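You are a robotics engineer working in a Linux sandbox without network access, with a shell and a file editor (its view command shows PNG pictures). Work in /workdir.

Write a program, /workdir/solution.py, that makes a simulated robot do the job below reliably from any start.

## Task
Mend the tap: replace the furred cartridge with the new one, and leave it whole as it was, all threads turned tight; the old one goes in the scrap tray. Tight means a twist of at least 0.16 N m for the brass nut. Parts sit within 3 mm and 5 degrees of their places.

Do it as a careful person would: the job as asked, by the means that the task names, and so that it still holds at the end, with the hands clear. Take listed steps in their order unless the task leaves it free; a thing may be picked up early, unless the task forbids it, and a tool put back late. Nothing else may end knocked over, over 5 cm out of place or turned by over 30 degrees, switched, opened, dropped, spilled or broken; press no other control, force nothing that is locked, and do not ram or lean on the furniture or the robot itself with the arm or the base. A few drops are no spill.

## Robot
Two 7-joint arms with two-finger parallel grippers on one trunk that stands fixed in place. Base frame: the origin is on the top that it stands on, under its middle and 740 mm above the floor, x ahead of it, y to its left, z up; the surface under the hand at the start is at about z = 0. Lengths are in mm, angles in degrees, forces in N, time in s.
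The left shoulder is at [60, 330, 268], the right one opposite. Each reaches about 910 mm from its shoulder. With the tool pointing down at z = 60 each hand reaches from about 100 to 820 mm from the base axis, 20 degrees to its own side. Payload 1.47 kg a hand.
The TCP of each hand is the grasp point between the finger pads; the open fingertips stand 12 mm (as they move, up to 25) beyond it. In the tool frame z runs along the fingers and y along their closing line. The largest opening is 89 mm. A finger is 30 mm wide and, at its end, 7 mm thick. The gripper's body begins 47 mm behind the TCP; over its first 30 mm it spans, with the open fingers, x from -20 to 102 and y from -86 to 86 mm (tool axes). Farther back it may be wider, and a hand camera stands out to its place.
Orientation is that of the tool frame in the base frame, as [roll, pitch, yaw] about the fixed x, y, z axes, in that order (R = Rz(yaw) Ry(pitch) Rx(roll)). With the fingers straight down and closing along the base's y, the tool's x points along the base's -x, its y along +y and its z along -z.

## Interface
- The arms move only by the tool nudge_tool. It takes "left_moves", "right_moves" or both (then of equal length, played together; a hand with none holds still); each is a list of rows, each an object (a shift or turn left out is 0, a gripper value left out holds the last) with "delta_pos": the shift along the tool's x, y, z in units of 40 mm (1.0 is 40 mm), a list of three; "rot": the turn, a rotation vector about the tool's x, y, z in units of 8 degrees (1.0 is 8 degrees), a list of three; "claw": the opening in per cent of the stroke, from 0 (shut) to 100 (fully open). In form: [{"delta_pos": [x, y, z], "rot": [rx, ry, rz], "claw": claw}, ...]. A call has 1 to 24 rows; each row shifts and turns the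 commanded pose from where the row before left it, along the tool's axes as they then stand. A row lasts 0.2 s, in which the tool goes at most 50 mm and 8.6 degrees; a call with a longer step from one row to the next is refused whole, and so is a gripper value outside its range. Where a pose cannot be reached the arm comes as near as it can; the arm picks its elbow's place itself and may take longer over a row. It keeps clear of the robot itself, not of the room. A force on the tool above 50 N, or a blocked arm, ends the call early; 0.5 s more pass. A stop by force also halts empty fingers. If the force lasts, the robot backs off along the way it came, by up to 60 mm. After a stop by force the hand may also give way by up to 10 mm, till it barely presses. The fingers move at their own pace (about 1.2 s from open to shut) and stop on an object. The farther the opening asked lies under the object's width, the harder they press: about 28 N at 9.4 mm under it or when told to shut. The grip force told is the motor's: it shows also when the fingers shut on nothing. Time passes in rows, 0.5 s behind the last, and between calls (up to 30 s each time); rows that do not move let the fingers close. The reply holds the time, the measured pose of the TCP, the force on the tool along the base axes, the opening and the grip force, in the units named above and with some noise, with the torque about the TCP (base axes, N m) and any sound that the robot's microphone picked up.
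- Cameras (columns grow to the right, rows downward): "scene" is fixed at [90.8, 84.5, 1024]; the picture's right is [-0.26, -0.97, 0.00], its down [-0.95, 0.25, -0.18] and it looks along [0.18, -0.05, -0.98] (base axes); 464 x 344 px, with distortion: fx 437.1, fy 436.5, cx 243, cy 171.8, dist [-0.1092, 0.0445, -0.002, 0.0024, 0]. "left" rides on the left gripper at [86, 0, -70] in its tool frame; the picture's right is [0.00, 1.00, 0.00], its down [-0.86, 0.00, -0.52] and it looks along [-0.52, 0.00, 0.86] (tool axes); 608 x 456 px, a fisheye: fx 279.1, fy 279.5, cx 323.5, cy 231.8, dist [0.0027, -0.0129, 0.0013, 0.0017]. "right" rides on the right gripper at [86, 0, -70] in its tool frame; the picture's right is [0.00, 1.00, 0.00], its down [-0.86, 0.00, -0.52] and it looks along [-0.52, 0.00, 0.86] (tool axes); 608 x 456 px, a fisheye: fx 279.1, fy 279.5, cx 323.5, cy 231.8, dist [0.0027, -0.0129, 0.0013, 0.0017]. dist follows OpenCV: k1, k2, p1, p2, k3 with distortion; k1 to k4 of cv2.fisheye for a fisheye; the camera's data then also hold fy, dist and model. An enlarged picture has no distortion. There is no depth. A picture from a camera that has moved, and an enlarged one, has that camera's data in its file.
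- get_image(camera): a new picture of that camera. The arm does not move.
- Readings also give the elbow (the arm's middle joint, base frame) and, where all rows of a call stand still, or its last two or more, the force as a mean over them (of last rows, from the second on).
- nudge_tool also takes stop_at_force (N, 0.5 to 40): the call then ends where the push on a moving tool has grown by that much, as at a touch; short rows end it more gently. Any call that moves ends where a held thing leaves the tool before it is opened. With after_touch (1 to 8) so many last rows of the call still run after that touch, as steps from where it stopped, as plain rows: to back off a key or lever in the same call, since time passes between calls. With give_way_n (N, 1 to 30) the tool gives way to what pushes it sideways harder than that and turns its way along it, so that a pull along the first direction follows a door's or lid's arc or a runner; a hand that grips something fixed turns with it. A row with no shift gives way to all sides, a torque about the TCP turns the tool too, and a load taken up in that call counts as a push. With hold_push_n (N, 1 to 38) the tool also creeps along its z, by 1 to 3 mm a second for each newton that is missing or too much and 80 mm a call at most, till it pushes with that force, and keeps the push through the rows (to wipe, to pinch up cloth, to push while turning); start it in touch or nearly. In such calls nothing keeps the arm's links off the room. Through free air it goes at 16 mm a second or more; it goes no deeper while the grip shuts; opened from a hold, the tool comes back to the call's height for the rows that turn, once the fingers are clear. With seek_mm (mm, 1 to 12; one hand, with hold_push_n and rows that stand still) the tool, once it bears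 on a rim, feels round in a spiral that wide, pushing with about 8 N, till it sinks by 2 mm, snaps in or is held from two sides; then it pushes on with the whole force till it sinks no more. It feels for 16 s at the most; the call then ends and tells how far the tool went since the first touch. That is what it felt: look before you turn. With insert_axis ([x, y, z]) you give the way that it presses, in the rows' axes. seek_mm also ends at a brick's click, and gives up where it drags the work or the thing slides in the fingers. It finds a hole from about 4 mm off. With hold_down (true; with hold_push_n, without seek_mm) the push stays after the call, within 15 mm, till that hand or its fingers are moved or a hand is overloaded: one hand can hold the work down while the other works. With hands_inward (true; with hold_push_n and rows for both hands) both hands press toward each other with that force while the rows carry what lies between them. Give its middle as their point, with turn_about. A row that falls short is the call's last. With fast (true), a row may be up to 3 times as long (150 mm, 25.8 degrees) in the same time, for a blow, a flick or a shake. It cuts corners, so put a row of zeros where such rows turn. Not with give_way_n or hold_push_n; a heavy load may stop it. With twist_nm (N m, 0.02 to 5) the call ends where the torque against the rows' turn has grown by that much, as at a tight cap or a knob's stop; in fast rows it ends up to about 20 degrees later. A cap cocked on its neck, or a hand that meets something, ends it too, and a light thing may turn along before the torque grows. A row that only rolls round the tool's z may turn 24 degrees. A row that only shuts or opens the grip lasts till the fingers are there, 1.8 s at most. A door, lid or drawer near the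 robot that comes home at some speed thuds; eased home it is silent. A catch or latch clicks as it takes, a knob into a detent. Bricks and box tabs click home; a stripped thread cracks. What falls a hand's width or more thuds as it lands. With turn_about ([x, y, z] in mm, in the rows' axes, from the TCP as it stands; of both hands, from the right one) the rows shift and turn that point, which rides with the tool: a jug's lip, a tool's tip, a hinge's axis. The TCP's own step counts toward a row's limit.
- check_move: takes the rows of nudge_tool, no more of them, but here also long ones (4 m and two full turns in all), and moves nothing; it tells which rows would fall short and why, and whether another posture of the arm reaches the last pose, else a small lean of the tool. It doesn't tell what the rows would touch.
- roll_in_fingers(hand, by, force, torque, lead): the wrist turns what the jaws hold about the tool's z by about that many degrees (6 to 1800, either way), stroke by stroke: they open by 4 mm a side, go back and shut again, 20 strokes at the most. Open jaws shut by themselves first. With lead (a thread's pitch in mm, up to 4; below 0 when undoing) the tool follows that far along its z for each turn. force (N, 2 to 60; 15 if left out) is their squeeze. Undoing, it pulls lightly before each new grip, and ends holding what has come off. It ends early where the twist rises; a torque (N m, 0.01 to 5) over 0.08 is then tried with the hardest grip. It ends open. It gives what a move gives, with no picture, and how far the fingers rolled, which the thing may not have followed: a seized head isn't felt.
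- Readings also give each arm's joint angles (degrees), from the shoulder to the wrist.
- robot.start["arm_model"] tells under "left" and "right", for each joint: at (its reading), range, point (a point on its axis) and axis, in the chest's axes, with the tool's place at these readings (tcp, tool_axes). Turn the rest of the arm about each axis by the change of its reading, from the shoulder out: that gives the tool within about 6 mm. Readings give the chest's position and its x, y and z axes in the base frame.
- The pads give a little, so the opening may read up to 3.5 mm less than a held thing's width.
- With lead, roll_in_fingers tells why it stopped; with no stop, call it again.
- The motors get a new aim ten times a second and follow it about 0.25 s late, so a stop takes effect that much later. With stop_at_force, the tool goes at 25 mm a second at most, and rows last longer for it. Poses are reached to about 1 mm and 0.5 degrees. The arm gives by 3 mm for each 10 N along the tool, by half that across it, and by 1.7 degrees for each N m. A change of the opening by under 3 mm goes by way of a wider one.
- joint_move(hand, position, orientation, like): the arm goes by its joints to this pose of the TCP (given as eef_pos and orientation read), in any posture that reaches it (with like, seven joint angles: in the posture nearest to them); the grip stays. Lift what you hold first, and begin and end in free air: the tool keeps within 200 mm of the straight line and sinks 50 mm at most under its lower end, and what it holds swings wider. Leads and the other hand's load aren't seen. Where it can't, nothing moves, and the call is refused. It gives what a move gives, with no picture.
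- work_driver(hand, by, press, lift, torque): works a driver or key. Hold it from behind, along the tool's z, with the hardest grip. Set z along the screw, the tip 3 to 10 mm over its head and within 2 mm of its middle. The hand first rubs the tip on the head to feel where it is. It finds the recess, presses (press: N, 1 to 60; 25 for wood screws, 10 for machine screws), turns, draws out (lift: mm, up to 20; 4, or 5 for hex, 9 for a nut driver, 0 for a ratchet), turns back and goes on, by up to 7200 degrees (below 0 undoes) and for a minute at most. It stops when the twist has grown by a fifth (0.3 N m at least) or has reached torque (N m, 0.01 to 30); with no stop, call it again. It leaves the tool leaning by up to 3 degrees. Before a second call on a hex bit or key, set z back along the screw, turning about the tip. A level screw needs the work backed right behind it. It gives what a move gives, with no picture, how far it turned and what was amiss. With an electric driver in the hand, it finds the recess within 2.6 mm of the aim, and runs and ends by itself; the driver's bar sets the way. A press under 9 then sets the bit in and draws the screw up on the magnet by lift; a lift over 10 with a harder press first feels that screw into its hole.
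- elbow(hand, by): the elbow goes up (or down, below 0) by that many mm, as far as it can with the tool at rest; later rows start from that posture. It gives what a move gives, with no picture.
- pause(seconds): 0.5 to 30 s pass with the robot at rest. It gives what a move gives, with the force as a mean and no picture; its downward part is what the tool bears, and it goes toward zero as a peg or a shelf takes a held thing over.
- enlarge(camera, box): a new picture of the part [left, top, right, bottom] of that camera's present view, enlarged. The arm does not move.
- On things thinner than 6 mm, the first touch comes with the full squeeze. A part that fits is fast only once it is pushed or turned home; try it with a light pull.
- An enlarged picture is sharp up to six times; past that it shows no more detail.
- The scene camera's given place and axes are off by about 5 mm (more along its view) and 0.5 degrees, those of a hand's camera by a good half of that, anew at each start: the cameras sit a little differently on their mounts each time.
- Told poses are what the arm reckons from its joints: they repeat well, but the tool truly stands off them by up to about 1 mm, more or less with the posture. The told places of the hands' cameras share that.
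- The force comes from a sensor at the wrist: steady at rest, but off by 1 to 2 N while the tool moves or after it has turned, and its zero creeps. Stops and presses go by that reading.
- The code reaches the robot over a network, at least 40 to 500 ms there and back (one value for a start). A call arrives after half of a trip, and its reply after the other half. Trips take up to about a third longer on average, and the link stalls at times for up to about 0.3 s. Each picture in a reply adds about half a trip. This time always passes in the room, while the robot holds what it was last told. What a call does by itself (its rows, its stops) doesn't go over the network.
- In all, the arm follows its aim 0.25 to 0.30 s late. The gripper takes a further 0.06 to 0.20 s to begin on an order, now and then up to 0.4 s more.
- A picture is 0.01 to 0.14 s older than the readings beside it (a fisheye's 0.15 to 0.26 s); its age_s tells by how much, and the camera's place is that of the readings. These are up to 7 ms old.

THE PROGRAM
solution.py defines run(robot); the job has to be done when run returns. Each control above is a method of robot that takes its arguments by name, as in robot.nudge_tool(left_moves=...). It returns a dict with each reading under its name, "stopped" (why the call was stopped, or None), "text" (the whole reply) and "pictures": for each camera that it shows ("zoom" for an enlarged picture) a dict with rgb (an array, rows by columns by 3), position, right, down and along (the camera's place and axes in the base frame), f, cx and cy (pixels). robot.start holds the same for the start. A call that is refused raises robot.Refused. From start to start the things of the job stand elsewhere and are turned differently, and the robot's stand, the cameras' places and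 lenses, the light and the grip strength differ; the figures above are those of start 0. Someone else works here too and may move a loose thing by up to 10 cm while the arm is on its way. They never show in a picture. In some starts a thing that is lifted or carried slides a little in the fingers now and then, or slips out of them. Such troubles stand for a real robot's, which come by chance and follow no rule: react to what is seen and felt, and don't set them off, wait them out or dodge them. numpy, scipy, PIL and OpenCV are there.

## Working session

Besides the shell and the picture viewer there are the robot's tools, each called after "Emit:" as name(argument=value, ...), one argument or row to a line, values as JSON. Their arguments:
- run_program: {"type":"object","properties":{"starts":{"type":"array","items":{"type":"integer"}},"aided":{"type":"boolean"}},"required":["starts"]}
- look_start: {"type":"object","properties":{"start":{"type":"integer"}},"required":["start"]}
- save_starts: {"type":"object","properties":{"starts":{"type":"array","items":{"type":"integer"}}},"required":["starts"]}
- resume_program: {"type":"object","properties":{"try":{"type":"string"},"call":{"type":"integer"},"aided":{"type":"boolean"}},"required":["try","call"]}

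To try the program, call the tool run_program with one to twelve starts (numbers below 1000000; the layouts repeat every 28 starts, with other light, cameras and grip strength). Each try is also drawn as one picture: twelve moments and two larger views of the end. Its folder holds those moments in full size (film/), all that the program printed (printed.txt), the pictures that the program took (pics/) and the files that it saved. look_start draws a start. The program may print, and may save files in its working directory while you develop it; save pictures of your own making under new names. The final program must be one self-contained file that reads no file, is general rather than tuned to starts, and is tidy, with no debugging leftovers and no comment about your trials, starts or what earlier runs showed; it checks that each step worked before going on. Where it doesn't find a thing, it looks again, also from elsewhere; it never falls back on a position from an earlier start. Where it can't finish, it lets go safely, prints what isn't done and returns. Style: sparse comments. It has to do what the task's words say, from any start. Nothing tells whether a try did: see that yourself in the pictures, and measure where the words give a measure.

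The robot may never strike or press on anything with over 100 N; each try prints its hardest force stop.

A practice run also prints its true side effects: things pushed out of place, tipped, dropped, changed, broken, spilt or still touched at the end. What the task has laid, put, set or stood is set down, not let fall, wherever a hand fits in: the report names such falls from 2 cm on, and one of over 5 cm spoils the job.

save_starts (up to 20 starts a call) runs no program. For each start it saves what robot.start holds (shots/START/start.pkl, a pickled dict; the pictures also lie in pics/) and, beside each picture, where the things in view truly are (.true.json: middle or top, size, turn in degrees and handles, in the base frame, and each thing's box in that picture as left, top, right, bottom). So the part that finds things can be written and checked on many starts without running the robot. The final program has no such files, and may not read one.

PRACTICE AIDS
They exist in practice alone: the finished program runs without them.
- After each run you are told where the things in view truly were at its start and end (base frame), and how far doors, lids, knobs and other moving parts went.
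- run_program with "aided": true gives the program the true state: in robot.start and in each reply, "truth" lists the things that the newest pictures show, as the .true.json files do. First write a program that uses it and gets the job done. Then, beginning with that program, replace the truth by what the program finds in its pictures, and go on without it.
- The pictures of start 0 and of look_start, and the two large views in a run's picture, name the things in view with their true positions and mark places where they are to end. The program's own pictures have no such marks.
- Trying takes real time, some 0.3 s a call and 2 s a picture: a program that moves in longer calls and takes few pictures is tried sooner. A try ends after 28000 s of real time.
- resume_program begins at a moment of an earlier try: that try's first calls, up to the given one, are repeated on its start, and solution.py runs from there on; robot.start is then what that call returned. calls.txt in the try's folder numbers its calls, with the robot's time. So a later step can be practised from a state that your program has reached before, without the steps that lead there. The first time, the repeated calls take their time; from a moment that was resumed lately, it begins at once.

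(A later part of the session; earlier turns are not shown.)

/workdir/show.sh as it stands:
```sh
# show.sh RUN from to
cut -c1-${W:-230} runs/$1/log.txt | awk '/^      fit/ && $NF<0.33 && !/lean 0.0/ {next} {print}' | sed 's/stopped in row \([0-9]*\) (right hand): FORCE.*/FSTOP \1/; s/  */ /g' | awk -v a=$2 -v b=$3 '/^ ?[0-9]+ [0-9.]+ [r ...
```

View /workdir/runs/020_start29/film.png

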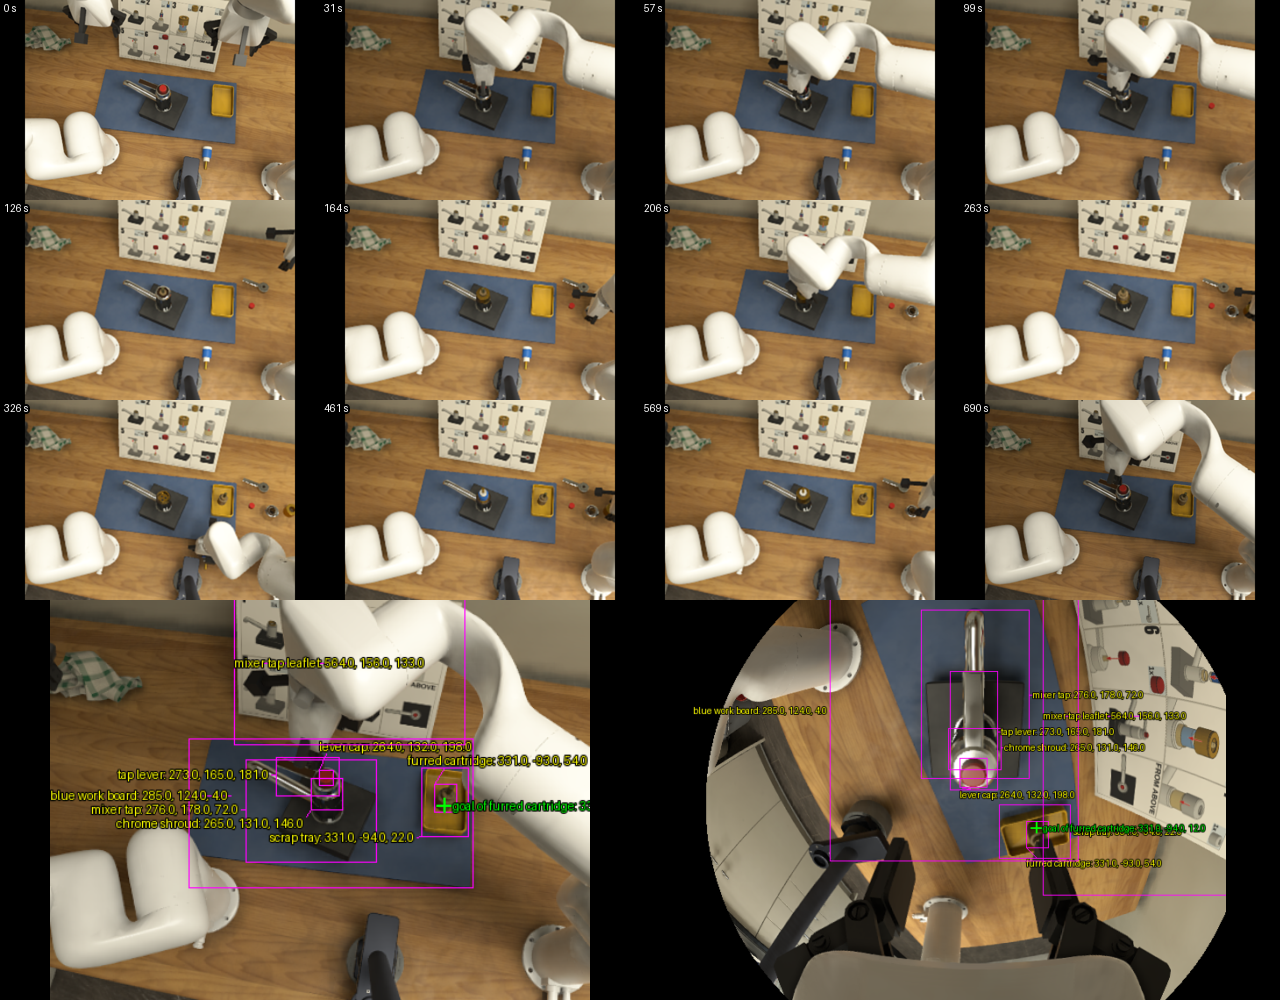

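Emit:
run_program(
  starts=[56,58,59,60,61,62,64,65,66,67,68,69],
  aided=true,
)

```text
start 56: the program ran to its end; ended at 559 s after 277 calls; force stops 0; side effects: none; picture: runs/021_start56/film.png
truly, at the start (base frame, mm): mixer tap middle [321.0, 179.0, 72.0], turned -96.0 degrees; new cartridge middle [377.0, -71.0, 50.0], turned 25.0 degrees; chrome shroud middle [316.0, 131.0, 146.0], turned -96.0 degrees; tap lever middle [320.0, 165.0, 181.0], turned -96.0 degrees; lever cap middle [316.0, 131.0, 198.0], turned -96.0 degrees; scrap tray top [267.0, -156.0, 12.0], turned 79.0 degrees; mixer tap leaflet middle [612.0, 118.0, 133.0], turned -91.0 degrees; scrap tray middle [267.0, -156.0, 22.0], turned 79.0 degrees; blue work board middle [343.0, 94.0, 4.0], turned -89.0 degrees
truly, at the end (base frame, mm): mixer tap middle [321.0, 179.0, 72.0], turned -96.0 degrees; new cartridge middle [316.0, 132.0, 159.0], turned 25.0 degrees; chrome shroud middle [316.0, 132.0, 146.0], turned -96.0 degrees; tap lever middle [320.0, 165.0, 180.0], turned -96.0 degrees; lever cap middle [316.0, 132.0, 200.0], turned -85.0 degrees; furred cartridge middle [268.0, -155.0, 54.0], turned -101.0 degrees; scrap tray top [266.0, -156.0, 12.0], turned 79.0 degrees; blue work board middle [343.0, 94.0, 4.0], turned -89.0 degrees; mixer tap leaflet middle [612.0, 118.0, 133.0], turned -91.0 degrees; scrap tray middle [266.0, -156.0, 22.0], turned 79.0 degrees

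END 277 559.4

start 58: the program ran to its end; ended at 679 s after 347 calls; force stops 0; side effects: none; picture: runs/021_start58/film.png
truly, at the start (base frame, mm): mixer tap middle [318.0, 83.0, 72.0], turned -62.0 degrees; new cartridge middle [261.0, -198.0, 50.0], turned 48.0 degrees; chrome shroud middle [341.0, 41.0, 146.0], turned -62.0 degrees; tap lever middle [325.0, 71.0, 181.0], turned -62.0 degrees; lever cap middle [341.0, 41.0, 198.0], turned -62.0 degrees; scrap tray top [388.0, -137.0, 12.0], turned 74.0 degrees; blue work board middle [325.0, 30.0, 4.0], turned -82.0 degrees; scrap tray middle [388.0, -137.0, 22.0], turned 74.0 degrees; mixer tap leaflet middle [615.0, 30.0, 133.0], turned -90.0 degrees
truly, at the end (base frame, mm): mixer tap middle [319.0, 83.0, 72.0], turned -62.0 degrees; new cartridge middle [341.0, 41.0, 159.0], turned 42.0 degrees; chrome shroud middle [342.0, 42.0, 146.0], turned -68.0 degrees; tap lever middle [326.0, 71.0, 181.0], turned -63.0 degrees; lever cap middle [341.0, 41.0, 198.0], turned 11.0 degrees; furred cartridge middle [388.0, -137.0, 54.0], turned -75.0 degrees; scrap tray top [388.0, -137.0, 12.0], turned 74.0 degrees; blue work board middle [325.0, 30.0, 4.0], turned -82.0 degrees; mixer tap leaflet middle [615.0, 30.0, 133.0], turned -90.0 degrees; scrap tray middle [388.0, -137.0, 22.0], turned 74.0 degrees
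193 nut: it slipped out of the fingers; trying again
253 !! moved chrome shroud [492.0, -275.0, 23.0] [469.0, -342.0, 23.0] 0
254 shroud: the fingers did not close on it; trying again
END 347 678.9

start 59: the program ran to its end; ended at 371 s after 203 calls; force stops 0; side effects: none; picture: runs/021_start59/film.png
truly, at the start (base frame, mm): mixer tap middle [294.0, 254.0, 72.0], turned -71.0 degrees; new cartridge middle [197.0, -41.0, 50.0], turned 105.0 degrees; chrome shroud middle [309.0, 209.0, 146.0], turned -71.0 degrees; tap lever middle [298.0, 241.0, 181.0], turned -71.0 degrees; lever cap middle [309.0, 209.0, 198.0], turned -71.0 degrees; scrap tray top [329.0, 30.0, 12.0], turned -86.0 degrees
truly, at the end (base frame, mm): mixer tap middle [243.0, 263.0, 72.0], turned -30.0 degrees; new cartridge middle [177.0, -34.0, 50.0], turned 107.0 degrees; chrome shroud middle [361.0, -276.0, 23.0], turned -66.0 degrees; tap lever middle [420.0, -167.0, 10.0], turned -72.0 degrees; brass nut middle [284.0, 239.0, 148.0], turned 67.0 degrees; lever cap middle [334.0, -205.0, 7.0], turned -71.0 degrees; furred cartridge middle [285.0, 239.0, 159.0], turned -33.0 degrees; scrap tray top [307.0, 42.0, 12.0], turned -84.0 degrees
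113 nut: it slipped out of the fingers; trying again
127 !! moved mixer tap [294.0, 254.0, 72.0] [288.0, 246.0, 72.0] 0
134 !! moved mixer tap [288.0, 247.0, 72.0] [243.0, 263.0, 72.0] 0
134 !! moved new cartridge [199.0, -41.0, 50.0] [177.0, -34.0, 50.0] 0
134 !! moved furred cartridge [315.0, 208.0, 159.0] [285.0, 239.0, 159.0] 0
134 !! moved blue work board [313.0, 195.0, 4.0] [283.0, 206.0, 4.0] 0
134 !! moved scrap tray [330.0, 31.0, 22.0] [307.0, 42.0, 22.0] 0
134 nut: it slipped out of the fingers; trying again
151 nut: the hand did not get there; trying again
200 Stopped: the nut cannot be made out. Not done: take off the nut, put the furred cartridge in the tray, fit the new cartridge, fit 
END 203 370.9

start 60: the program ran to its end; ended at 690 s after 340 calls; force stops 0; side effects: none; picture: runs/021_start60/film.png
truly, at the start (base frame, mm): mixer tap middle [337.0, 124.0, 72.0], turned -71.0 degrees; new cartridge middle [150.0, -64.0, 17.0], turned 93.0 degrees; chrome shroud middle [353.0, 79.0, 146.0], turned -71.0 degrees; tap lever middle [342.0, 111.0, 181.0], turned -71.0 degrees; lever cap middle [353.0, 79.0, 198.0], turned -71.0 degrees; scrap tray top [385.0, -133.0, 12.0], turned -86.0 degrees; scrap tray middle [385.0, -133.0, 22.0], turned -86.0 degrees; blue work board middle [334.0, 84.0, 4.0], turned -86.0 degrees; mixer tap leaflet middle [615.0, 80.0, 133.0], turned -90.0 degrees
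truly, at the end (base frame, mm): mixer tap middle [337.0, 124.0, 72.0], turned -71.0 degrees; new cartridge middle [353.0, 79.0, 159.0], turned -14.0 degrees; chrome shroud middle [353.0, 78.0, 146.0], turned -77.0 degrees; tap lever middle [341.0, 110.0, 181.0], turned -70.0 degrees; lever cap middle [353.0, 79.0, 198.0], turned -100.0 degrees; furred cartridge middle [385.0, -132.0, 54.0], turned -61.0 degrees; scrap tray top [385.0, -133.0, 12.0], turned -86.0 degrees; blue work board middle [334.0, 84.0, 4.0], turned -86.0 degrees; mixer tap leaflet middle [615.0, 80.0, 133.0], turned -90.0 degrees; scrap tray middle [385.0, -133.0, 22.0], turned -86.0 degrees
225 nut: it slipped out of the fingers; trying again
END 340 689.5

start 61: the program ran to its end; ended at 597 s after 295 calls; force stops 0; side effects: none; picture: runs/021_start61/film.png
truly, at the start (base frame, mm): mixer tap middle [379.0, 247.0, 72.0], turned -85.0 degrees; new cartridge middle [230.0, 8.0, 50.0], turned -106.0 degrees; chrome shroud middle [384.0, 200.0, 146.0], turned -85.0 degrees; tap lever middle [381.0, 234.0, 181.0], turned -85.0 degrees; lever cap middle [384.0, 200.0, 198.0], turned -85.0 degrees; scrap tray top [411.0, 30.0, 12.0], turned -92.0 degrees; mixer tap leaflet middle [609.0, 110.0, 133.0], turned -88.0 degrees; scrap tray middle [411.0, 30.0, 22.0], turned -92.0 degrees; blue work board middle [346.0, 151.0, 4.0], turned -87.0 degrees
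truly, at the end (base frame, mm): mixer tap middle [380.0, 248.0, 72.0], turned -85.0 degrees; new cartridge middle [385.0, 200.0, 159.0], turned -105.0 degrees; chrome shroud middle [385.0, 201.0, 146.0], turned -85.0 degrees; tap lever middle [382.0, 234.0, 181.0], turned -85.0 degrees; lever cap middle [384.0, 200.0, 198.0], turned -85.0 degrees; furred cartridge middle [412.0, 31.0, 54.0], turned -90.0 degrees; scrap tray top [412.0, 31.0, 12.0], turned -92.0 degrees; blue work board middle [347.0, 152.0, 4.0], turned -87.0 degrees; mixer tap leaflet middle [609.0, 110.0, 133.0], turned -88.0 degrees; scrap tray middle [412.0, 31.0, 22.0], turned -92.0 degrees

END 295 597.2

start 62: the program ran to its end; ended at 579 s after 278 calls; force stops 0; side effects: none; picture: runs/021_start62/film.png
truly, at the start (base frame, mm): mixer tap middle [345.0, 150.0, 72.0], turned -88.0 degrees; new cartridge middle [394.0, -85.0, 50.0], turned 176.0 degrees; chrome shroud middle [347.0, 103.0, 146.0], turned -88.0 degrees; tap lever middle [345.0, 137.0, 181.0], turned -88.0 degrees; lever cap middle [347.0, 103.0, 198.0], turned -88.0 degrees; scrap tray top [297.0, -164.0, 12.0], turned 1.0 degrees; scrap tray middle [297.0, -164.0, 22.0], turned 1.0 degrees; blue work board middle [346.0, 50.0, 4.0], turned -91.0 degrees; mixer tap leaflet middle [613.0, 54.0, 133.0], turned -90.0 degrees
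truly, at the end (base frame, mm): mixer tap middle [345.0, 151.0, 72.0], turned -88.0 degrees; new cartridge middle [348.0, 103.0, 159.0], turned -152.0 degrees; chrome shroud middle [347.0, 103.0, 146.0], turned -88.0 degrees; tap lever middle [347.0, 137.0, 181.0], turned -88.0 degrees; lever cap middle [347.0, 103.0, 198.0], turned 95.0 degrees; furred cartridge middle [297.0, -164.0, 54.0], turned -30.0 degrees; scrap tray top [298.0, -164.0, 12.0], turned 1.0 degrees; blue work board middle [347.0, 50.0, 4.0], turned -91.0 degrees; mixer tap leaflet middle [613.0, 54.0, 133.0], turned -90.0 degrees; scrap tray middle [298.0, -164.0, 22.0], turned 1.0 degrees

END 278 578.8

start 64: the program ran to its end; ended at 626 s after 277 calls; force stops 0; side effects: none; picture: runs/021_start64/film.png
truly, at the start (base frame, mm): mixer tap middle [335.0, 243.0, 72.0], turned -88.0 degrees; new cartridge middle [327.0, 45.0, 50.0], turned -17.0 degrees; chrome shroud middle [337.0, 196.0, 146.0], turned -88.0 degrees; tap lever middle [336.0, 230.0, 181.0], turned -88.0 degrees; lever cap middle [337.0, 196.0, 198.0], turned -88.0 degrees; scrap tray top [215.0, -11.0, 12.0], turned 74.0 degrees; mixer tap leaflet middle [615.0, 130.0, 133.0], turned -90.0 degrees; blue work board middle [336.0, 144.0, 4.0], turned -89.0 degrees; scrap tray middle [215.0, -11.0, 22.0], turned 74.0 degrees
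truly, at the end (base frame, mm): mixer tap middle [335.0, 243.0, 72.0], turned -88.0 degrees; new cartridge middle [338.0, 195.0, 159.0], turned 45.0 degrees; chrome shroud middle [337.0, 196.0, 146.0], turned -88.0 degrees; tap lever middle [336.0, 229.0, 181.0], turned -88.0 degrees; lever cap middle [337.0, 196.0, 198.0], turned -88.0 degrees; furred cartridge middle [214.0, -10.0, 54.0], turned -74.0 degrees; scrap tray top [215.0, -11.0, 12.0], turned 74.0 degrees; blue work board middle [336.0, 144.0, 4.0], turned -89.0 degrees; mixer tap leaflet middle [615.0, 130.0, 133.0], turned -90.0 degrees; scrap tray middle [215.0, -11.0, 22.0], turned 74.0 degrees

END 277 625.9

start 65: the program ran to its end; ended at 626 s after 278 calls; force stops 0; side effects: none; picture: runs/021_start65/film.png
truly, at the start (base frame, mm): mixer tap middle [314.0, 140.0, 72.0], turned -94.0 degrees; new cartridge middle [126.0, -88.0, 42.0], turned 49.0 degrees; chrome shroud middle [310.0, 93.0, 146.0], turned -94.0 degrees; tap lever middle [313.0, 127.0, 181.0], turned -94.0 degrees; lever cap middle [310.0, 93.0, 198.0], turned -94.0 degrees; scrap tray top [348.0, -113.0, 12.0], turned -88.0 degrees; mixer tap leaflet middle [565.0, 80.0, 133.0], turned -90.0 degrees; scrap tray middle [348.0, -113.0, 22.0], turned -88.0 degrees; blue work board middle [304.0, 105.0, 4.0], turned -88.0 degrees
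truly, at the end (base frame, mm): mixer tap middle [314.0, 140.0, 72.0], turned -94.0 degrees; new cartridge middle [311.0, 92.0, 159.0], turned 134.0 degrees; chrome shroud middle [311.0, 93.0, 146.0], turned -95.0 degrees; tap lever middle [314.0, 126.0, 181.0], turned -95.0 degrees; lever cap middle [311.0, 92.0, 198.0], turned 67.0 degrees; furred cartridge middle [348.0, -112.0, 54.0], turned -87.0 degrees; scrap tray top [349.0, -113.0, 12.0], turned -88.0 degrees; blue work board middle [304.0, 105.0, 4.0], turned -88.0 degrees; mixer tap leaflet middle [565.0, 80.0, 133.0], turned -90.0 degrees; scrap tray middle [349.0, -113.0, 22.0], turned -88.0 degrees

END 278 625.6

start 66: the program ran to its end; ended at 585 s after 287 calls; force stops 0; side effects: none; picture: runs/021_start66/film.png
truly, at the start (base frame, mm): mixer tap middle [383.0, 189.0, 72.0], turned -94.0 degrees; new cartridge middle [276.0, -41.0, 50.0], turned 30.0 degrees; chrome shroud middle [380.0, 142.0, 146.0], turned -94.0 degrees; tap lever middle [382.0, 176.0, 181.0], turned -94.0 degrees; lever cap middle [380.0, 142.0, 198.0], turned -94.0 degrees; scrap tray top [380.0, -40.0, 12.0], turned -90.0 degrees; blue work board middle [345.0, 180.0, 4.0], turned -90.0 degrees; mixer tap leaflet middle [615.0, 180.0, 133.0], turned -90.0 degrees; scrap tray middle [380.0, -40.0, 22.0], turned -90.0 degrees
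truly, at the end (base frame, mm): mixer tap middle [384.0, 189.0, 72.0], turned -94.0 degrees; new cartridge middle [381.0, 142.0, 159.0], turned -50.0 degrees; chrome shroud middle [381.0, 143.0, 146.0], turned -98.0 degrees; tap lever middle [384.0, 177.0, 181.0], turned -94.0 degrees; lever cap middle [380.0, 142.0, 198.0], turned -93.0 degrees; furred cartridge middle [380.0, -38.0, 54.0], turned -89.0 degrees; scrap tray top [381.0, -40.0, 12.0], turned -90.0 degrees; blue work board middle [345.0, 180.0, 4.0], turned -90.0 degrees; mixer tap leaflet middle [615.0, 180.0, 133.0], turned -90.0 degrees; scrap tray middle [381.0, -40.0, 22.0], turned -90.0 degrees
217 !! moved chrome shroud [312.0, -276.0, 23.0] [305.0, -342.0, 23.0] 0
218 shroud: the fingers did not close on it; trying again
END 287 585.3

start 67: the program ran to its end; ended at 519 s after 260 calls; force stops 0; side effects: none; picture: runs/021_start67/film.png
truly, at the start (base frame, mm): mixer tap middle [258.0, 91.0, 72.0], turned -76.0 degrees; new cartridge middle [205.0, -220.0, 50.0], turned -48.0 degrees; chrome shroud middle [269.0, 45.0, 146.0], turned -76.0 degrees; tap lever middle [261.0, 78.0, 181.0], turned -76.0 degrees; lever cap middle [269.0, 45.0, 198.0], turned -76.0 degrees; scrap tray top [351.0, -188.0, 12.0], turned -84.0 degrees; scrap tray middle [351.0, -188.0, 22.0], turned -84.0 degrees; mixer tap leaflet middle [565.0, 30.0, 133.0], turned -90.0 degrees; blue work board middle [295.0, 28.0, 4.0], turned -84.0 degrees
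truly, at the end (base frame, mm): mixer tap middle [258.0, 91.0, 72.0], turned -76.0 degrees; new cartridge middle [205.0, -220.0, 50.0], turned -48.0 degrees; chrome shroud middle [269.0, 45.0, 146.0], turned -76.0 degrees; tap lever middle [415.0, -130.0, 18.0], turned 121.0 degrees; lever cap middle [373.0, -288.0, 7.0], turned -76.0 degrees; furred cartridge middle [269.0, 45.0, 159.0], turned -76.0 degrees; scrap tray top [350.0, -188.0, 12.0], turned -84.0 degrees; mixer tap leaflet middle [566.0, 30.0, 133.0], turned -90.0 degrees; scrap tray middle [350.0, -188.0, 22.0], turned -84.0 degrees; blue work board middle [295.0, 28.0, 4.0], turned -84.0 degrees
54 lever: it slipped out of the fingers; trying again
80 lever: the fingers did not close on it; trying again
114 lever: the fingers did not close on it; trying again
148 lever: the fingers did not close on it; trying again
181 lever: the fingers did not close on it; trying again
214 lever: the fingers did not close on it; trying again
246 lever: the fingers did not close on it; trying again
249 lever: it slipped out of the fingers; trying again
257 Stopped: the lever is out of reach. Not done: take off the lever, take off the shroud, take off the nut, put the furred cartridge 
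END 260 519.1

start 68: the program ran to its end; ended at 567 s after 274 calls; force stops 0; side effects: none; picture: runs/021_start68/film.png
truly, at the start (base frame, mm): mixer tap middle [369.0, 139.0, 72.0], turned -93.0 degrees; new cartridge middle [212.0, -55.0, 50.0], turned -37.0 degrees; chrome shroud middle [367.0, 92.0, 146.0], turned -93.0 degrees; tap lever middle [369.0, 126.0, 181.0], turned -93.0 degrees; lever cap middle [367.0, 92.0, 198.0], turned -93.0 degrees; scrap tray top [405.0, -78.0, 12.0], turned 43.0 degrees; scrap tray middle [405.0, -78.0, 22.0], turned 43.0 degrees; mixer tap leaflet middle [615.0, 30.0, 133.0], turned -90.0 degrees; blue work board middle [338.0, 35.0, 4.0], turned -93.0 degrees
truly, at the end (base frame, mm): mixer tap middle [370.0, 139.0, 72.0], turned -93.0 degrees; new cartridge middle [367.0, 92.0, 159.0], turned -37.0 degrees; chrome shroud middle [367.0, 92.0, 146.0], turned -94.0 degrees; tap lever middle [369.0, 126.0, 181.0], turned -93.0 degrees; lever cap middle [367.0, 92.0, 198.0], turned -111.0 degrees; furred cartridge middle [406.0, -78.0, 54.0], turned -106.0 degrees; scrap tray top [406.0, -78.0, 12.0], turned 43.0 degrees; blue work board middle [338.0, 36.0, 4.0], turned -93.0 degrees; mixer tap leaflet middle [615.0, 30.0, 133.0], turned -90.0 degrees; scrap tray middle [406.0, -78.0, 22.0], turned 43.0 degrees

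END 274 566.9

start 69: the program ran to its end; ended at 204 s after 106 calls; force stops 0; side effects: none; picture: runs/021_start69/film.png
truly, at the start (base frame, mm): mixer tap middle [298.0, 117.0, 72.0], turned -87.0 degrees; new cartridge middle [354.0, -79.0, 50.0], turned 59.0 degrees; chrome shroud middle [301.0, 69.0, 146.0], turned -87.0 degrees; tap lever middle [299.0, 103.0, 181.0], turned -87.0 degrees; lever cap middle [301.0, 69.0, 198.0], turned -87.0 degrees; scrap tray top [237.0, -117.0, 12.0], turned 100.0 degrees; scrap tray middle [237.0, -117.0, 22.0], turned 100.0 degrees; mixer tap leaflet middle [562.0, 66.0, 133.0], turned -91.0 degrees; blue work board middle [286.0, 35.0, 4.0], turned -84.0 degrees
truly, at the end (base frame, mm): mixer tap middle [298.0, 117.0, 72.0], turned -87.0 degrees; new cartridge middle [354.0, -79.0, 50.0], turned 59.0 degrees; chrome shroud middle [301.0, 69.0, 146.0], turned -87.0 degrees; tap lever middle [299.0, 103.0, 180.0], turned -87.0 degrees; lever cap middle [289.0, -166.0, 15.0], turned 102.0 degrees; furred cartridge middle [301.0, 69.0, 159.0], turned -87.0 degrees; scrap tray top [244.0, -116.0, 12.0], turned 102.0 degrees; scrap tray middle [244.0, -116.0, 22.0], turned 102.0 degrees; blue work board middle [286.0, 35.0, 4.0], turned -84.0 degrees; mixer tap leaflet middle [562.0, 66.0, 133.0], turned -91.0 degrees
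34 cap: it slipped out of the fingers; trying again
47 cap: the fingers met something; trying again
55 cap: the fingers met something; trying again
63 cap: the fingers met something; trying again
71 cap: the fingers met something; trying again
79 cap: the fingers met something; trying again
87 cap: the fingers met something; trying again
95 cap: the fingers met something; trying again
103 cap: the fingers met something; trying again
103 Stopped: the cap cannot be handled. Not done: take off the cap, take off the lever, take off the shroud, take off the nut, put the
END 106 204.2
```

```bash
cd /workdir; sh show.sh 021_start56 250 277
```

```text
250 509.5 r [ 334. -264.7 133.3] e [-1.2 -0.44 0.3 ] yaw 75.1 lean 0.2 F [0.1 0.1 0.1] M [-0.02 0.01 0. ] w 44.4 J7 -55 
251 510.3 r [ 334.1 -264.6 133.5] e [-1.1 -0.34 0.5 ] yaw 75.1 lean 0.1 F [0.2 0.1 0.1] M [-0.01 0.03 0. ] w 44.4 J7 -55 
 fit n=252 pos [ 335.26 -264.45 -0.07] lean 0.3 yaw 84.3 match 0.93
 fit n=252 pos [ 335.25 -264.46 11.74] lean 179.6 yaw 84.3 match 0.48
 SEEN cap [ 335.27 -264.42 6.93] yaw 84.3 lean 0.3 true [336.0, -264.0, 7.0] yaw -96.0 tilt 0 @510
## take cap cpu 16
253 511.5 r [ 334.1 -264.6 133.5] e [-1.16 -0.15 0.33] yaw 75.1 lean 0.1 F [-0.1 0. -0.1] M [-0.01 -0.02 0. ] w 44.4 J7 -55 
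254 516.7 r [ 334.3 -265.1 27.8] e [-0.96 -0.65 0.07] yaw 75.1 lean 0.1 F [ 0. 0.1 -0.1] M [-0.02 0.01 0. ] w 44.4 J7 -57 
255 518.1 r [ 334.3 -265.1 27.8] e [-0.72 -0.49 0.05] yaw 74.6 lean 0.1 F [ 0.1 0.2 -0.2] M [-0.03 0.02 0. ] w 23.5 J7 -56 
256 521.1 r [ 334. -264.3 253.1] e [-1.02 0.31 0.23] yaw 74.6 lean 0.1 F [-0.1 -0.2 0.1] M [ 0.03 0. -0.01] w 23.5 J7 -54 
## mount cap cpu 16
257 524.5 r [312.3 105.8 251.9] e [-0.09 -0.23 -0.97] yaw 83.4 lean 0.4 F [ 0. -0.1 -0.3] M [0.01 0. 0. ] w 23.5 J7 -21 
 fit n=258 pos [312.04 106.29 226.66] lean 0.6 yaw 83.8 match 0.76
 HELD cap True [ 0.54 -0.34 25.08] [-0.12 -0.31 -0.4 ] true [312.0, 107.0, 234.0] yaw -86.0 tilt 0 @524
 fit n=259 pos [316.14 132.08 0.38] lean 0.0 yaw 84.2 match 0.56
 TAP [316.14 132.08 0. ] 84.2
260 526.8 r [316.6 130.8 251.8] e [ 0.36 -0.31 -0.82] yaw 83.8 lean 0.3 F [-0.1 -0.2 0.1] M [ 0.03 -0.02 -0.01] w 23.5 J7 -20 
261 528.6 r [316.2 131.6 229.4] e [-0.04 0.49 -0.67] yaw 83.8 lean 0.3 F [ 0.3 0.2 -0.1] M [-0.05 0.05 0. ] w 23.5 J7 -19 
262 532.2 r [316.5 131.6 223.3] e [ 0.26 0.49 15.23] yaw 83.8 lean 0.3 F [-0.7 -0.8 1.1] M [ 0. -0.03 0. ] w 23.5 J7 -19 FSTOP 15
 LOWER cap False [0.26 0.49 7.23]
263 533.8 r [316.6 131.6 232. ] e [ 0.1 0. -0.07] yaw 83.8 lean 0.3 F [ 0.2 0.2 -0.3] M [-0.01 0.03 -0.01] w 23.5 J7 -19 
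264 535.2 r [316.5 131.1 250. ] e [ 0. -0.5 -0.08] yaw 83.8 lean 0.3 F [0.2 0. 0. ] M [ 0. 0.02 -0.01] w 23.5 J7 -20 
265 537.1 r [314. 106.9 250.1] e [0.26 0.38 0.02] yaw 83.7 lean 0.3 F [ 0.1 0. -0.1] M [0.01 0. 0. ] w 23.5 J7 -22 
 fit n=266 pos [313.44 107.34 225.23] lean 0.3 yaw 84.1 match 0.77
 HELD cap True [ 0.54 -0.31 25.01] [-0.08 -0.45 -0.4 ] true [314.0, 108.0, 233.0] yaw -85.0 tilt 0 @537
 fit n=267 pos [315.97 131.81 0.24] lean 0.0 yaw 84.2 match 0.54
 TAP [315.97 131.81 0. ] 84.2
268 539.6 r [315.7 129.4 250.4] e [-0.24 -0.17 0.31] yaw 83.7 lean 0.7 F [ 0. 0. -0.1] M [ 0.01 0. -0.02] w 23.5 J7 -20 
269 541.5 r [315.8 129.4 229.9] e [-0.14 -0.17 -0.1 ] yaw 83.7 lean 0.7 F [0.1 0.1 0.1] M [-0.01 0.02 0.01] w 23.5 J7 -20 
270 546.5 r [315.8 130.5 216.8] e [-0.14 0.93 8.8 ] yaw 83.6 lean 0.4 F [-0.2 -0.7 2.4] M [ 0.02 0.01 -0.01] w 23.5 J7 -19 FSTOP 22
 LOWER cap True [-0.14 0.93 0.8 ]
271 551.1 r [315.9 130.5 215.7] e [0.1 0. 8.9] yaw 83.6 lean 0.4 F [-1.7 -5.5 16.9] M [-0.32 0.11 -0.01] w 23.5 J7 -19 heard: snap
272 553.2 r [315.8 130.6 216.9] e [ 0. 0.1 10.1] yaw 83.6 lean 0.4 F [0.3 0. 0. ] M [ 0.02 0.04 -0.01] w 40.1 J7 -19 
273 555.2 r [315.7 130.1 251.5] e [-0.1 -0.4 -0.5] yaw 83.6 lean 0.4 F [-0.2 0. -0.2] M [ 0.01 -0.04 -0.01] w 40.1 J7 -20 
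 fit n=274 pos [315.35 131.11 191.94] lean 0.3 yaw 84.2 match 0.80
 SEEN cap [315.36 131.14 198.94] yaw 84.2 lean 0.3 true [316.0, 132.0, 200.0] yaw -85.0 tilt 0 @555
## align_lever cpu 18
275 557.3 r [316. 131.7 239.2] e [ 0.03 -0.11 0.4 ] yaw 84.1 lean 0.4 F [-0.3 -0.2 0. ] M [ 0.03 -0.05 0. ] w 64.1 J7 -20 
 fit n=276 pos [315.46 131.31 171.04] lean 2.3 yaw 83.7 match 0.55
 SEEN lever [319.08 164.48 179.73] yaw 83.7 lean 2.3 true [320.0, 165.0, 180.0] yaw -96.0 tilt 2 @557
277 559.4 r [315.7 131.5 329. ] e [-0.29 -0.26 0. ] yaw 84.2 lean 0.1 F [-0.3 -0.1 0. ] M [ 0.02 -0.04 0. ] w 64.1 J7 -20 
```

```bash
cd /workdir && W=260 sh show.sh 021_start59 76 152
```

```text
 76 151.1 r [ 360.5 -276.4 41.9] e [0. 0. 0.] yaw 108.1 lean 0.1 F [0.1 0. 0. ] M [0. 0.01 0. ] w 69.6 J7 -61 
 77 153.4 r [ 360.4 -276.5 244.9] e [-0.1 -0.1 -0.1] yaw 108.1 lean 0.1 F [ 0.1 0.1 -0.2] M [-0.02 0.01 0. ] w 69.6 J7 -65 
 78 157.0 r [309. 208.6 244.8] e [-0.21 -0.25 -0.2 ] yaw 108.1 lean 0.0 F [ 0. 0.1 -0.2] M [-0.02 0. -0.01] w 67.6 J7 -52 
 79 159.7 r [309. 208.4 208. ] e [-0.21 -0.45 -0.4 ] yaw 108.1 lean 0.0 F [-0.1 0.1 0.2] M [-0.02 -0.02 0. ] w 67.6 J7 -53 
 fit n=80 pos [309.2 208.77 126.86] lean 0.0 yaw 108.1 match 0.66
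 SEEN nut [309.2 208.77 143.36] yaw 108.1 lean 0.0 true [309.0, 209.0, 144.0] yaw -71.0 tilt 0 @160
## take nut cpu 7
 81 160.9 r [309. 208.4 208. ] e [-0.2 -0.37 -0.27] yaw 108.1 lean 0.0 F [-0.1 0.1 0.2] M [-0.02 -0.02 0. ] w 67.6 J7 -53 
 82 163.8 r [309.2 208.2 163.1] e [ 0. -0.57 -0.07] yaw 108.1 lean 0.0 F [0.1 0.1 0.1] M [-0.01 0.02 0. ] w 67.6 J7 -54 
 83 165.8 r [309.4 208.4 163.4] e [ 0.2 -0.22 0.25] yaw 108.1 lean 0.1 F [ 0.1 -0.1 0.4] M [0.02 0.01 0. ] w 47.5 J7 -54 
## unscrew cpu 7
 84 167.1 r [309.4 208.4 163.4] e [ 0.2 -0.22 0.25] yaw 108.1 lean 0.1 F [0. 0.1 0.1] M [-0.02 0. 0. ] w 61.9 J7 -54 
 85 168.0 r [309.4 208.4 163.4] e [ 0.2 -0.37 0.23] yaw 108.1 lean 0.1 F [0.1 0.1 0. ] M [-0.01 0.01 0. ] w 61.9 J7 -54 
 86 170.2 r [309. 208.2 163.3] e [-0.25 -0.47 0.07] yaw -57.0 lean 0.1 F [0.1 0. 0. ] M [0.01 0.02 0. ] w 61.9 J7 97 
 87 172.2 r [309.5 208.5 163.3] e [ 0.25 -0.17 0.07] yaw -56.9 lean 0.1 F [0.4 0.1 0.2] M [0. 0.04 0. ] w 47.2 J7 97 
 88 175.1 r [308.9 208.9 164.3] e [-0.35 0.23 0.07] yaw -176.8 lean 0.1 F [0.1 0. 0.4] M [-0.05 -0.05 0. ] w 47.2 J7 -125 
 89 176.4 r [308.9 208.9 164.2] e [-0.35 0.23 -0.03] yaw -176.8 lean 0.1 F [-0.2 0.2 -0.1] M [-0.03 -0.03 0. ] w 61.6 J7 -125 
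 90 177.2 r [308.9 208.9 164.3] e [-0.3 0.13 0.13] yaw -176.8 lean 0.1 F [-0.2 0.1 -0.1] M [-0.03 -0.03 -0.01] w 61.6 J7 -125 
 91 180.1 r [309.6 208.2 164.1] e [ 0.48 -0.6 -0.1 ] yaw -52.4 lean 0.1 F [ 0.6 -0.3 -0.1] M [ 0.04 0.08 -0.01] w 61.6 J7 93 
 92 182.1 r [309.4 208.4 164. ] e [ 0.28 -0.4 -0.2 ] yaw -52.1 lean 0.1 F [ 0.3 -0.2 0.2] M [0.03 0.04 0. ] w 47.5 J7 93 
 93 185.0 r [308.9 208.9 165.1] e [-0.22 0.1 -0.1 ] yaw -171.9 lean 0.1 F [-0.1 0.3 0.4] M [-0.06 -0.02 0.03] w 47.5 J7 -130 
 94 186.3 r [308.8 208.9 165. ] e [-0.32 0.1 -0.2 ] yaw -172.0 lean 0.1 F [-0.3 0.3 0.1] M [-0.05 -0.04 0. ] w 61.9 J7 -130 
 95 187.1 r [308.9 208.9 165. ] e [-0.3 0.13 -0.17] yaw -172.0 lean 0.1 F [-0.2 0.4 0. ] M [-0.07 -0.03 0. ] w 61.9 J7 -130 
 96 190.0 r [308.4 208.8 165.3] e [-0.72 0. 0.17] yaw -52.4 lean 0.2 F [ 0.4 -0.2 0. ] M [0.01 0.05 0.01] w 61.9 J7 94 
 97 192.0 r [309. 208.9 165.4] e [-0.12 0.1 0.27] yaw -52.2 lean 0.1 F [ 0.3 -0.1 0.3] M [0.05 0.01 0. ] w 46.8 J7 93 
 98 194.9 r [309.4 208.9 166.1] e [ 0.28 0.1 -0.03] yaw -172.1 lean 0.1 F [-0.6 0.6 0.5] M [-0.05 -0.08 -0.03] w 46.8 J7 -129 
 99 196.1 r [309.4 208.9 166. ] e [ 0.28 0.1 -0.13] yaw -172.1 lean 0.1 F [-0.4 0.1 0.1] M [-0.03 -0.07 -0.01] w 62.4 J7 -129 
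100 197.0 r [309.4 208.9 166.1] e [ 0.2 0.13 -0.07] yaw -172.1 lean 0.1 F [-0.4 0.2 0.1] M [-0.03 -0.07 0. ] w 62.4 J7 -129 
101 199.9 r [309.7 208.3 166.3] e [ 0.45 -0.5 0.15] yaw -52.0 lean 0.1 F [ 0.4 -0.4 0.1] M [0.04 0.05 0. ] w 62.4 J7 93 
102 201.9 r [309.5 208.7 165.9] e [ 0.25 -0.1 -0.25] yaw -51.8 lean 0.1 F [0.1 0. 0.3] M [ 0. 0.02 -0.01] w 47.5 J7 93 
103 204.7 r [309.1 208.8 167. ] e [-0.15 -0. -0.15] yaw -171.5 lean 0.1 F [ 0.1 -0.2 0.6] M [-0.03 -0.04 0.01] w 47.5 J7 -129 
104 206.0 r [309.1 208.8 167. ] e [-0.15 -0. -4.15] yaw -171.7 lean 0.1 F [0.3 0. 0. ] M [-0.04 0.01 0.04] w 47.5 J7 -129 FSTOP 3
105 206.9 r [309.1 208.8 167. ] e [-0.15 -0. -0.15] yaw -171.7 lean 0.1 F [ 0.2 0. -0.1] M [-0.03 0.02 0.02] w 47.5 J7 -129 
106 208.1 r [309.1 208.8 167. ] e [-0.15 -0. -0.15] yaw -171.7 lean 0.1 F [0.1 0.1 0. ] M [-0.01 0.02 0. ] w 61.9 J7 -129 
107 209.0 r [309.1 208.8 167. ] e [-0.1 0.03 -0.17] yaw -171.7 lean 0.1 F [ 0.1 0. -0.1] M [0. 0.02 0. ] w 61.9 J7 -129 
108 211.8 r [309.2 208.8 166.8] e [ 0.1 0. -0.2] yaw -51.8 lean 0.2 F [ 0.6 -0.3 0.1] M [0.06 0.08 0. ] w 61.9 J7 94 
109 213.8 r [309.3 208.7 167.2] e [ 0.2 -0.1 0.2] yaw -51.7 lean 0.2 F [ 0.8 -0.2 0.4] M [0.08 0.1 0.02] w 47.5 J7 93 
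110 216.7 r [309.1 208.7 167.9] e [-0. -0.1 -0.1] yaw -171.2 lean 0.2 F [-0.2 0.6 -1.1] M [ 0.01 -0.01 0.01] w 47.5 J7 -129 
111 218.2 r [309.1 208.6 171.7] e [-0. -0.2 -0.3] yaw -171.4 lean 0.2 F [ 0. -0.1 -1.3] M [ 0.02 -0.01 0. ] w 47.5 J7 -129 
112 219.6 r [309.4 208.7 183.5] e [ 0.3 -0.1 0.19] yaw -171.4 lean 0.2 F [ 0. -0.1 -1.1] M [0.02 0. 0. ] w 47.5 J7 -129 
113 222.2 r [309.6 208.7 261.3] e [ 0.5 -0.1 -0.01] yaw -171.4 lean 0.2 F [0.1 0. 0.1] M [0.01 0.02 0. ] w 0.0 J7 -128 stopped in row 6 (right hand): the held thing left the tool; the commanded pose is now the measured one
nut: it slipped out of the fingers; trying again
## let_go cpu 7
114 224.0 r [309.6 208.7 261.2] e [ 0. 0. -0.1] yaw -171.4 lean 0.2 F [0. 0. 0.2] M [ 0. -0.01 0. ] w 63.6 J7 -128 
115 224.9 r [309.6 208.7 261.2] e [ 0. 0. -0.1] yaw -171.4 lean 0.2 F [-0.1 0.1 0.2] M [-0.02 -0.01 0. ] w 63.6 J7 -128 
116 228.1 r [309.5 209.3 208.9] e [0.29 0.45 0.5 ] yaw -171.4 lean 0.2 F [-0.1 0. 0.2] M [ 0. -0.01 0.01] w 67.6 J7 -128 
 fit n=117 pos [309.16 208.65 131.52] lean 0.1 yaw -171.4 match 0.65
 SEEN nut [309.16 208.67 148.02] yaw -171.4 lean 0.1 true [309.0, 209.0, 148.0] yaw 42.0 tilt 0 @228
## take nut cpu 7
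118 229.4 r [309.2 208.3 208.7] e [ 0.04 -0.35 0.05] yaw -171.4 lean 0.2 F [ 0. -0.1 0.2] M [0.02 0. 0. ] w 67.6 J7 -128 
119 232.0 r [308.7 208.8 168.1] e [-0.46 0.15 0.27] yaw -171.4 lean 0.4 F [-0.1 -0.1 -0.1] M [ 0.02 -0.02 -0.01] w 67.6 J7 -129 
120 234.0 r [308.8 208.9 168.3] e [-0.24 0.21 0.4 ] yaw -171.4 lean 0.4 F [-0.2 -0.1 0.2] M [ 0.01 -0.01 0. ] w 46.8 J7 -129 
## unscrew cpu 7
121 235.4 r [308.8 208.9 168.3] e [-0.24 0.21 -3.6 ] yaw -171.4 lean 0.3 F [-0.1 0. 0. ] M [-0.01 0. 0. ] w 46.8 J7 -129 FSTOP 4
122 236.3 r [308.8 208.9 168.3] e [-0.24 0.21 0.4 ] yaw -171.4 lean 0.2 F [-1.8 0.5 -0.1] M [ 0.08 0.2 -0.03] w 46.8 J7 -129 
123 237.6 r [309.8 208.5 168.5] e [ 0.76 -0.19 0.6 ] yaw -171.4 lean 0.4 F [ 0.1 0.1 -0.2] M [-0.02 0.01 0. ] w 62.4 J7 -129 
124 238.4 r [309.8 208.5 168.5] e [ 0.64 -0.15 0.67] yaw -171.4 lean 0.4 F [ 0. 0.1 -0.1] M [-0.01 0. 0. ] w 62.4 J7 -129 
125 241.3 r [309.3 207.8 167.7] e [-0.5 -0.7 -0.8] yaw -51.0 lean 0.1 F [ 0.9 -0.2 -0.4] M [0.05 0.11 0. ] w 62.4 J7 94 
126 243.3 r [309.8 208. 167.5] e [ 0. -0.5 -1. ] yaw -50.9 lean 0.1 F [ 0.8 -0.2 0.1] M [0.06 0.1 0. ] w 47.5 J7 94 
 !! moved mixer tap [294.0, 254.0, 72.0] [288.0, 246.0, 72.0] 0
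127 246.1 r [310.2 205.6 167.9] e [ 0.39 -2.9 -1.6 ] yaw -171.2 lean 0.4 F [-2.3 -7.1 0.4] M [-0.03 -0.02 -0.49] w 47.5 J7 -128 
128 247.6 r [310.2 205.6 168. ] e [ 0.39 -2.9 -5.5 ] yaw -171.2 lean 0.4 F [-1.2 -4.2 0.6] M [ 0.02 0. -0.13] w 47.5 J7 -128 FSTOP 4
129 248.6 r [311.4 207.1 168.1] e [ 1.59 -1.4 -1.4 ] yaw -170.4 lean 0.6 F [ -0.6 -10.5 -0.1] M [ 0.04 -0.01 -0.18] w 47.5 J7 -129 
130 250.8 r [311.7 206.7 167.8] e [ 1.89 -1.8 -1.7 ] yaw -170.4 lean 0.6 F [0.1 0. 0. ] M [0. 0.01 0. ] w 61.9 J7 -129 
131 251.6 r [308.5 211.1 169.2] e [-0.66 2.45 0.39] yaw -169.9 lean 0.2 F [0. 0.1 0.2] M [-0.01 0.01 0. ] w 61.9 J7 -129 
132 254.5 r [308.5 210.9 169.1] e [ 0. -0.2 -0.1] yaw -50.1 lean 0.3 F [ 0.7 -0.3 -0.1] M [0.05 0.1 0. ] w 61.9 J7 94 
133 256.5 r [310.2 211.8 169.2] e [1.7 0.7 0. ] yaw -49.9 lean 0.3 F [3.8 2. 0.1] M [0.06 0.14 0.04] w 46.8 J7 94 
 !! moved mixer tap [288.0, 247.0, 72.0] [243.0, 263.0, 72.0] 0
 !! moved new cartridge [199.0, -41.0, 50.0] [177.0, -34.0, 50.0] 0
 !! moved furred cartridge [315.0, 208.0, 159.0] [285.0, 239.0, 159.0] 0
 !! moved blue work board [313.0, 195.0, 4.0] [283.0, 206.0, 4.0] 0
 !! moved scrap tray [330.0, 31.0, 22.0] [307.0, 42.0, 22.0] 0
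134 259.1 r [312.1 210.7 169.2] e [ 3.6 -0.4 -1. ] yaw 132.1 lean 0.4 F [ 0.3 -0.5 -0.1] M [0.07 0.03 0. ] w 0.0 J7 -75 stopped in row 10 (right hand): the held thing left the tool; the commanded pose is now the measured one
nut: it slipped out of the fingers; trying again
## let_go cpu 8
135 260.9 r [312.6 210.5 169.3] e [ 0.5 -0.2 0.1] yaw 132.1 lean 0.4 F [ 0.1 -0.2 0. ] M [0.03 0.01 0. ] w 63.6 J7 -75 
136 263.0 r [312.7 209.8 244.9] e [ 0.6 -0.9 -0.1] yaw 132.1 lean 0.4 F [ 0.5 -0.4 -0.1] M [0.07 0.07 0. ] w 63.6 J7 -73 
137 265.6 r [309.5 209. 208. ] e [ 0.29 0.15 -0.4 ] yaw 132.1 lean 0.3 F [-0.1 0.1 0.2] M [-0.02 -0.01 0.01] w 67.6 J7 -73 
 fit n=138 pos [299.19 219.85 127.2 ] lean 0.0 yaw 132.1 match 0.06
 SEEN nut None None true [284.0, 239.0, 148.0] yaw 67.0 tilt 0 @266
## search nut cpu 8
139 267.5 r [309.9 208.9 244.5] e [ 0.54 -0.02 -0.5 ] yaw 132.1 lean 0.2 F [0. 0. 0.] M [-0.01 0. 0. ] w 67.6 J7 -73 
140 269.3 r [353. 208.1 367.6] e [-11.21 -0.75 -32.4 ] yaw 158.2 lean 15.6 F [-0.1 0.3 -0.2] M [-0.04 -0.01 0.01] w 88.8 J7 -99 right hand out of reach, approached as far as the arm can: row 5 (row 5: the arm is stretched; short by 14.0 mm and 3.0 degrees
145 274.1 r [307.9 62.5 378. ] e [-22.1 2.5 -22. ] yaw 160.0 lean 17.2 F [-0.1 0.2 -0.1] M [-0.03 -0.01 0.01] w 88.8 J7 -111 
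 fit n=148 pos [272.13 47.62 22.46] lean 91.0 yaw -83.6 match 0.58
150 279.0 r [259.1 66. 227. ] e [-11.21 1.98 -18. ] yaw 92.8 lean 2.3 F [ 0. -0.1 0.1] M [0.03 0. 0.01] w 67.6 J7 -26 
151 284.5 r [264.8 63.8 119.2] e [ -5.51 -0.22 -13.8 ] yaw 93.3 lean 1.9 F [0. 0.2 0. ] M [-0.03 0. 0. ] w 67.6 J7 -28 
nut: the hand did not get there; trying again
## let_go cpu 11
152 285.6 r [264.7 63.8 119.2] e [ -4.23 -0.16 -10.35] yaw 93.3 lean 1.9 F [0. 0. 0.1] M [0. 0. 0.] w 75.6 J7 -28 
```

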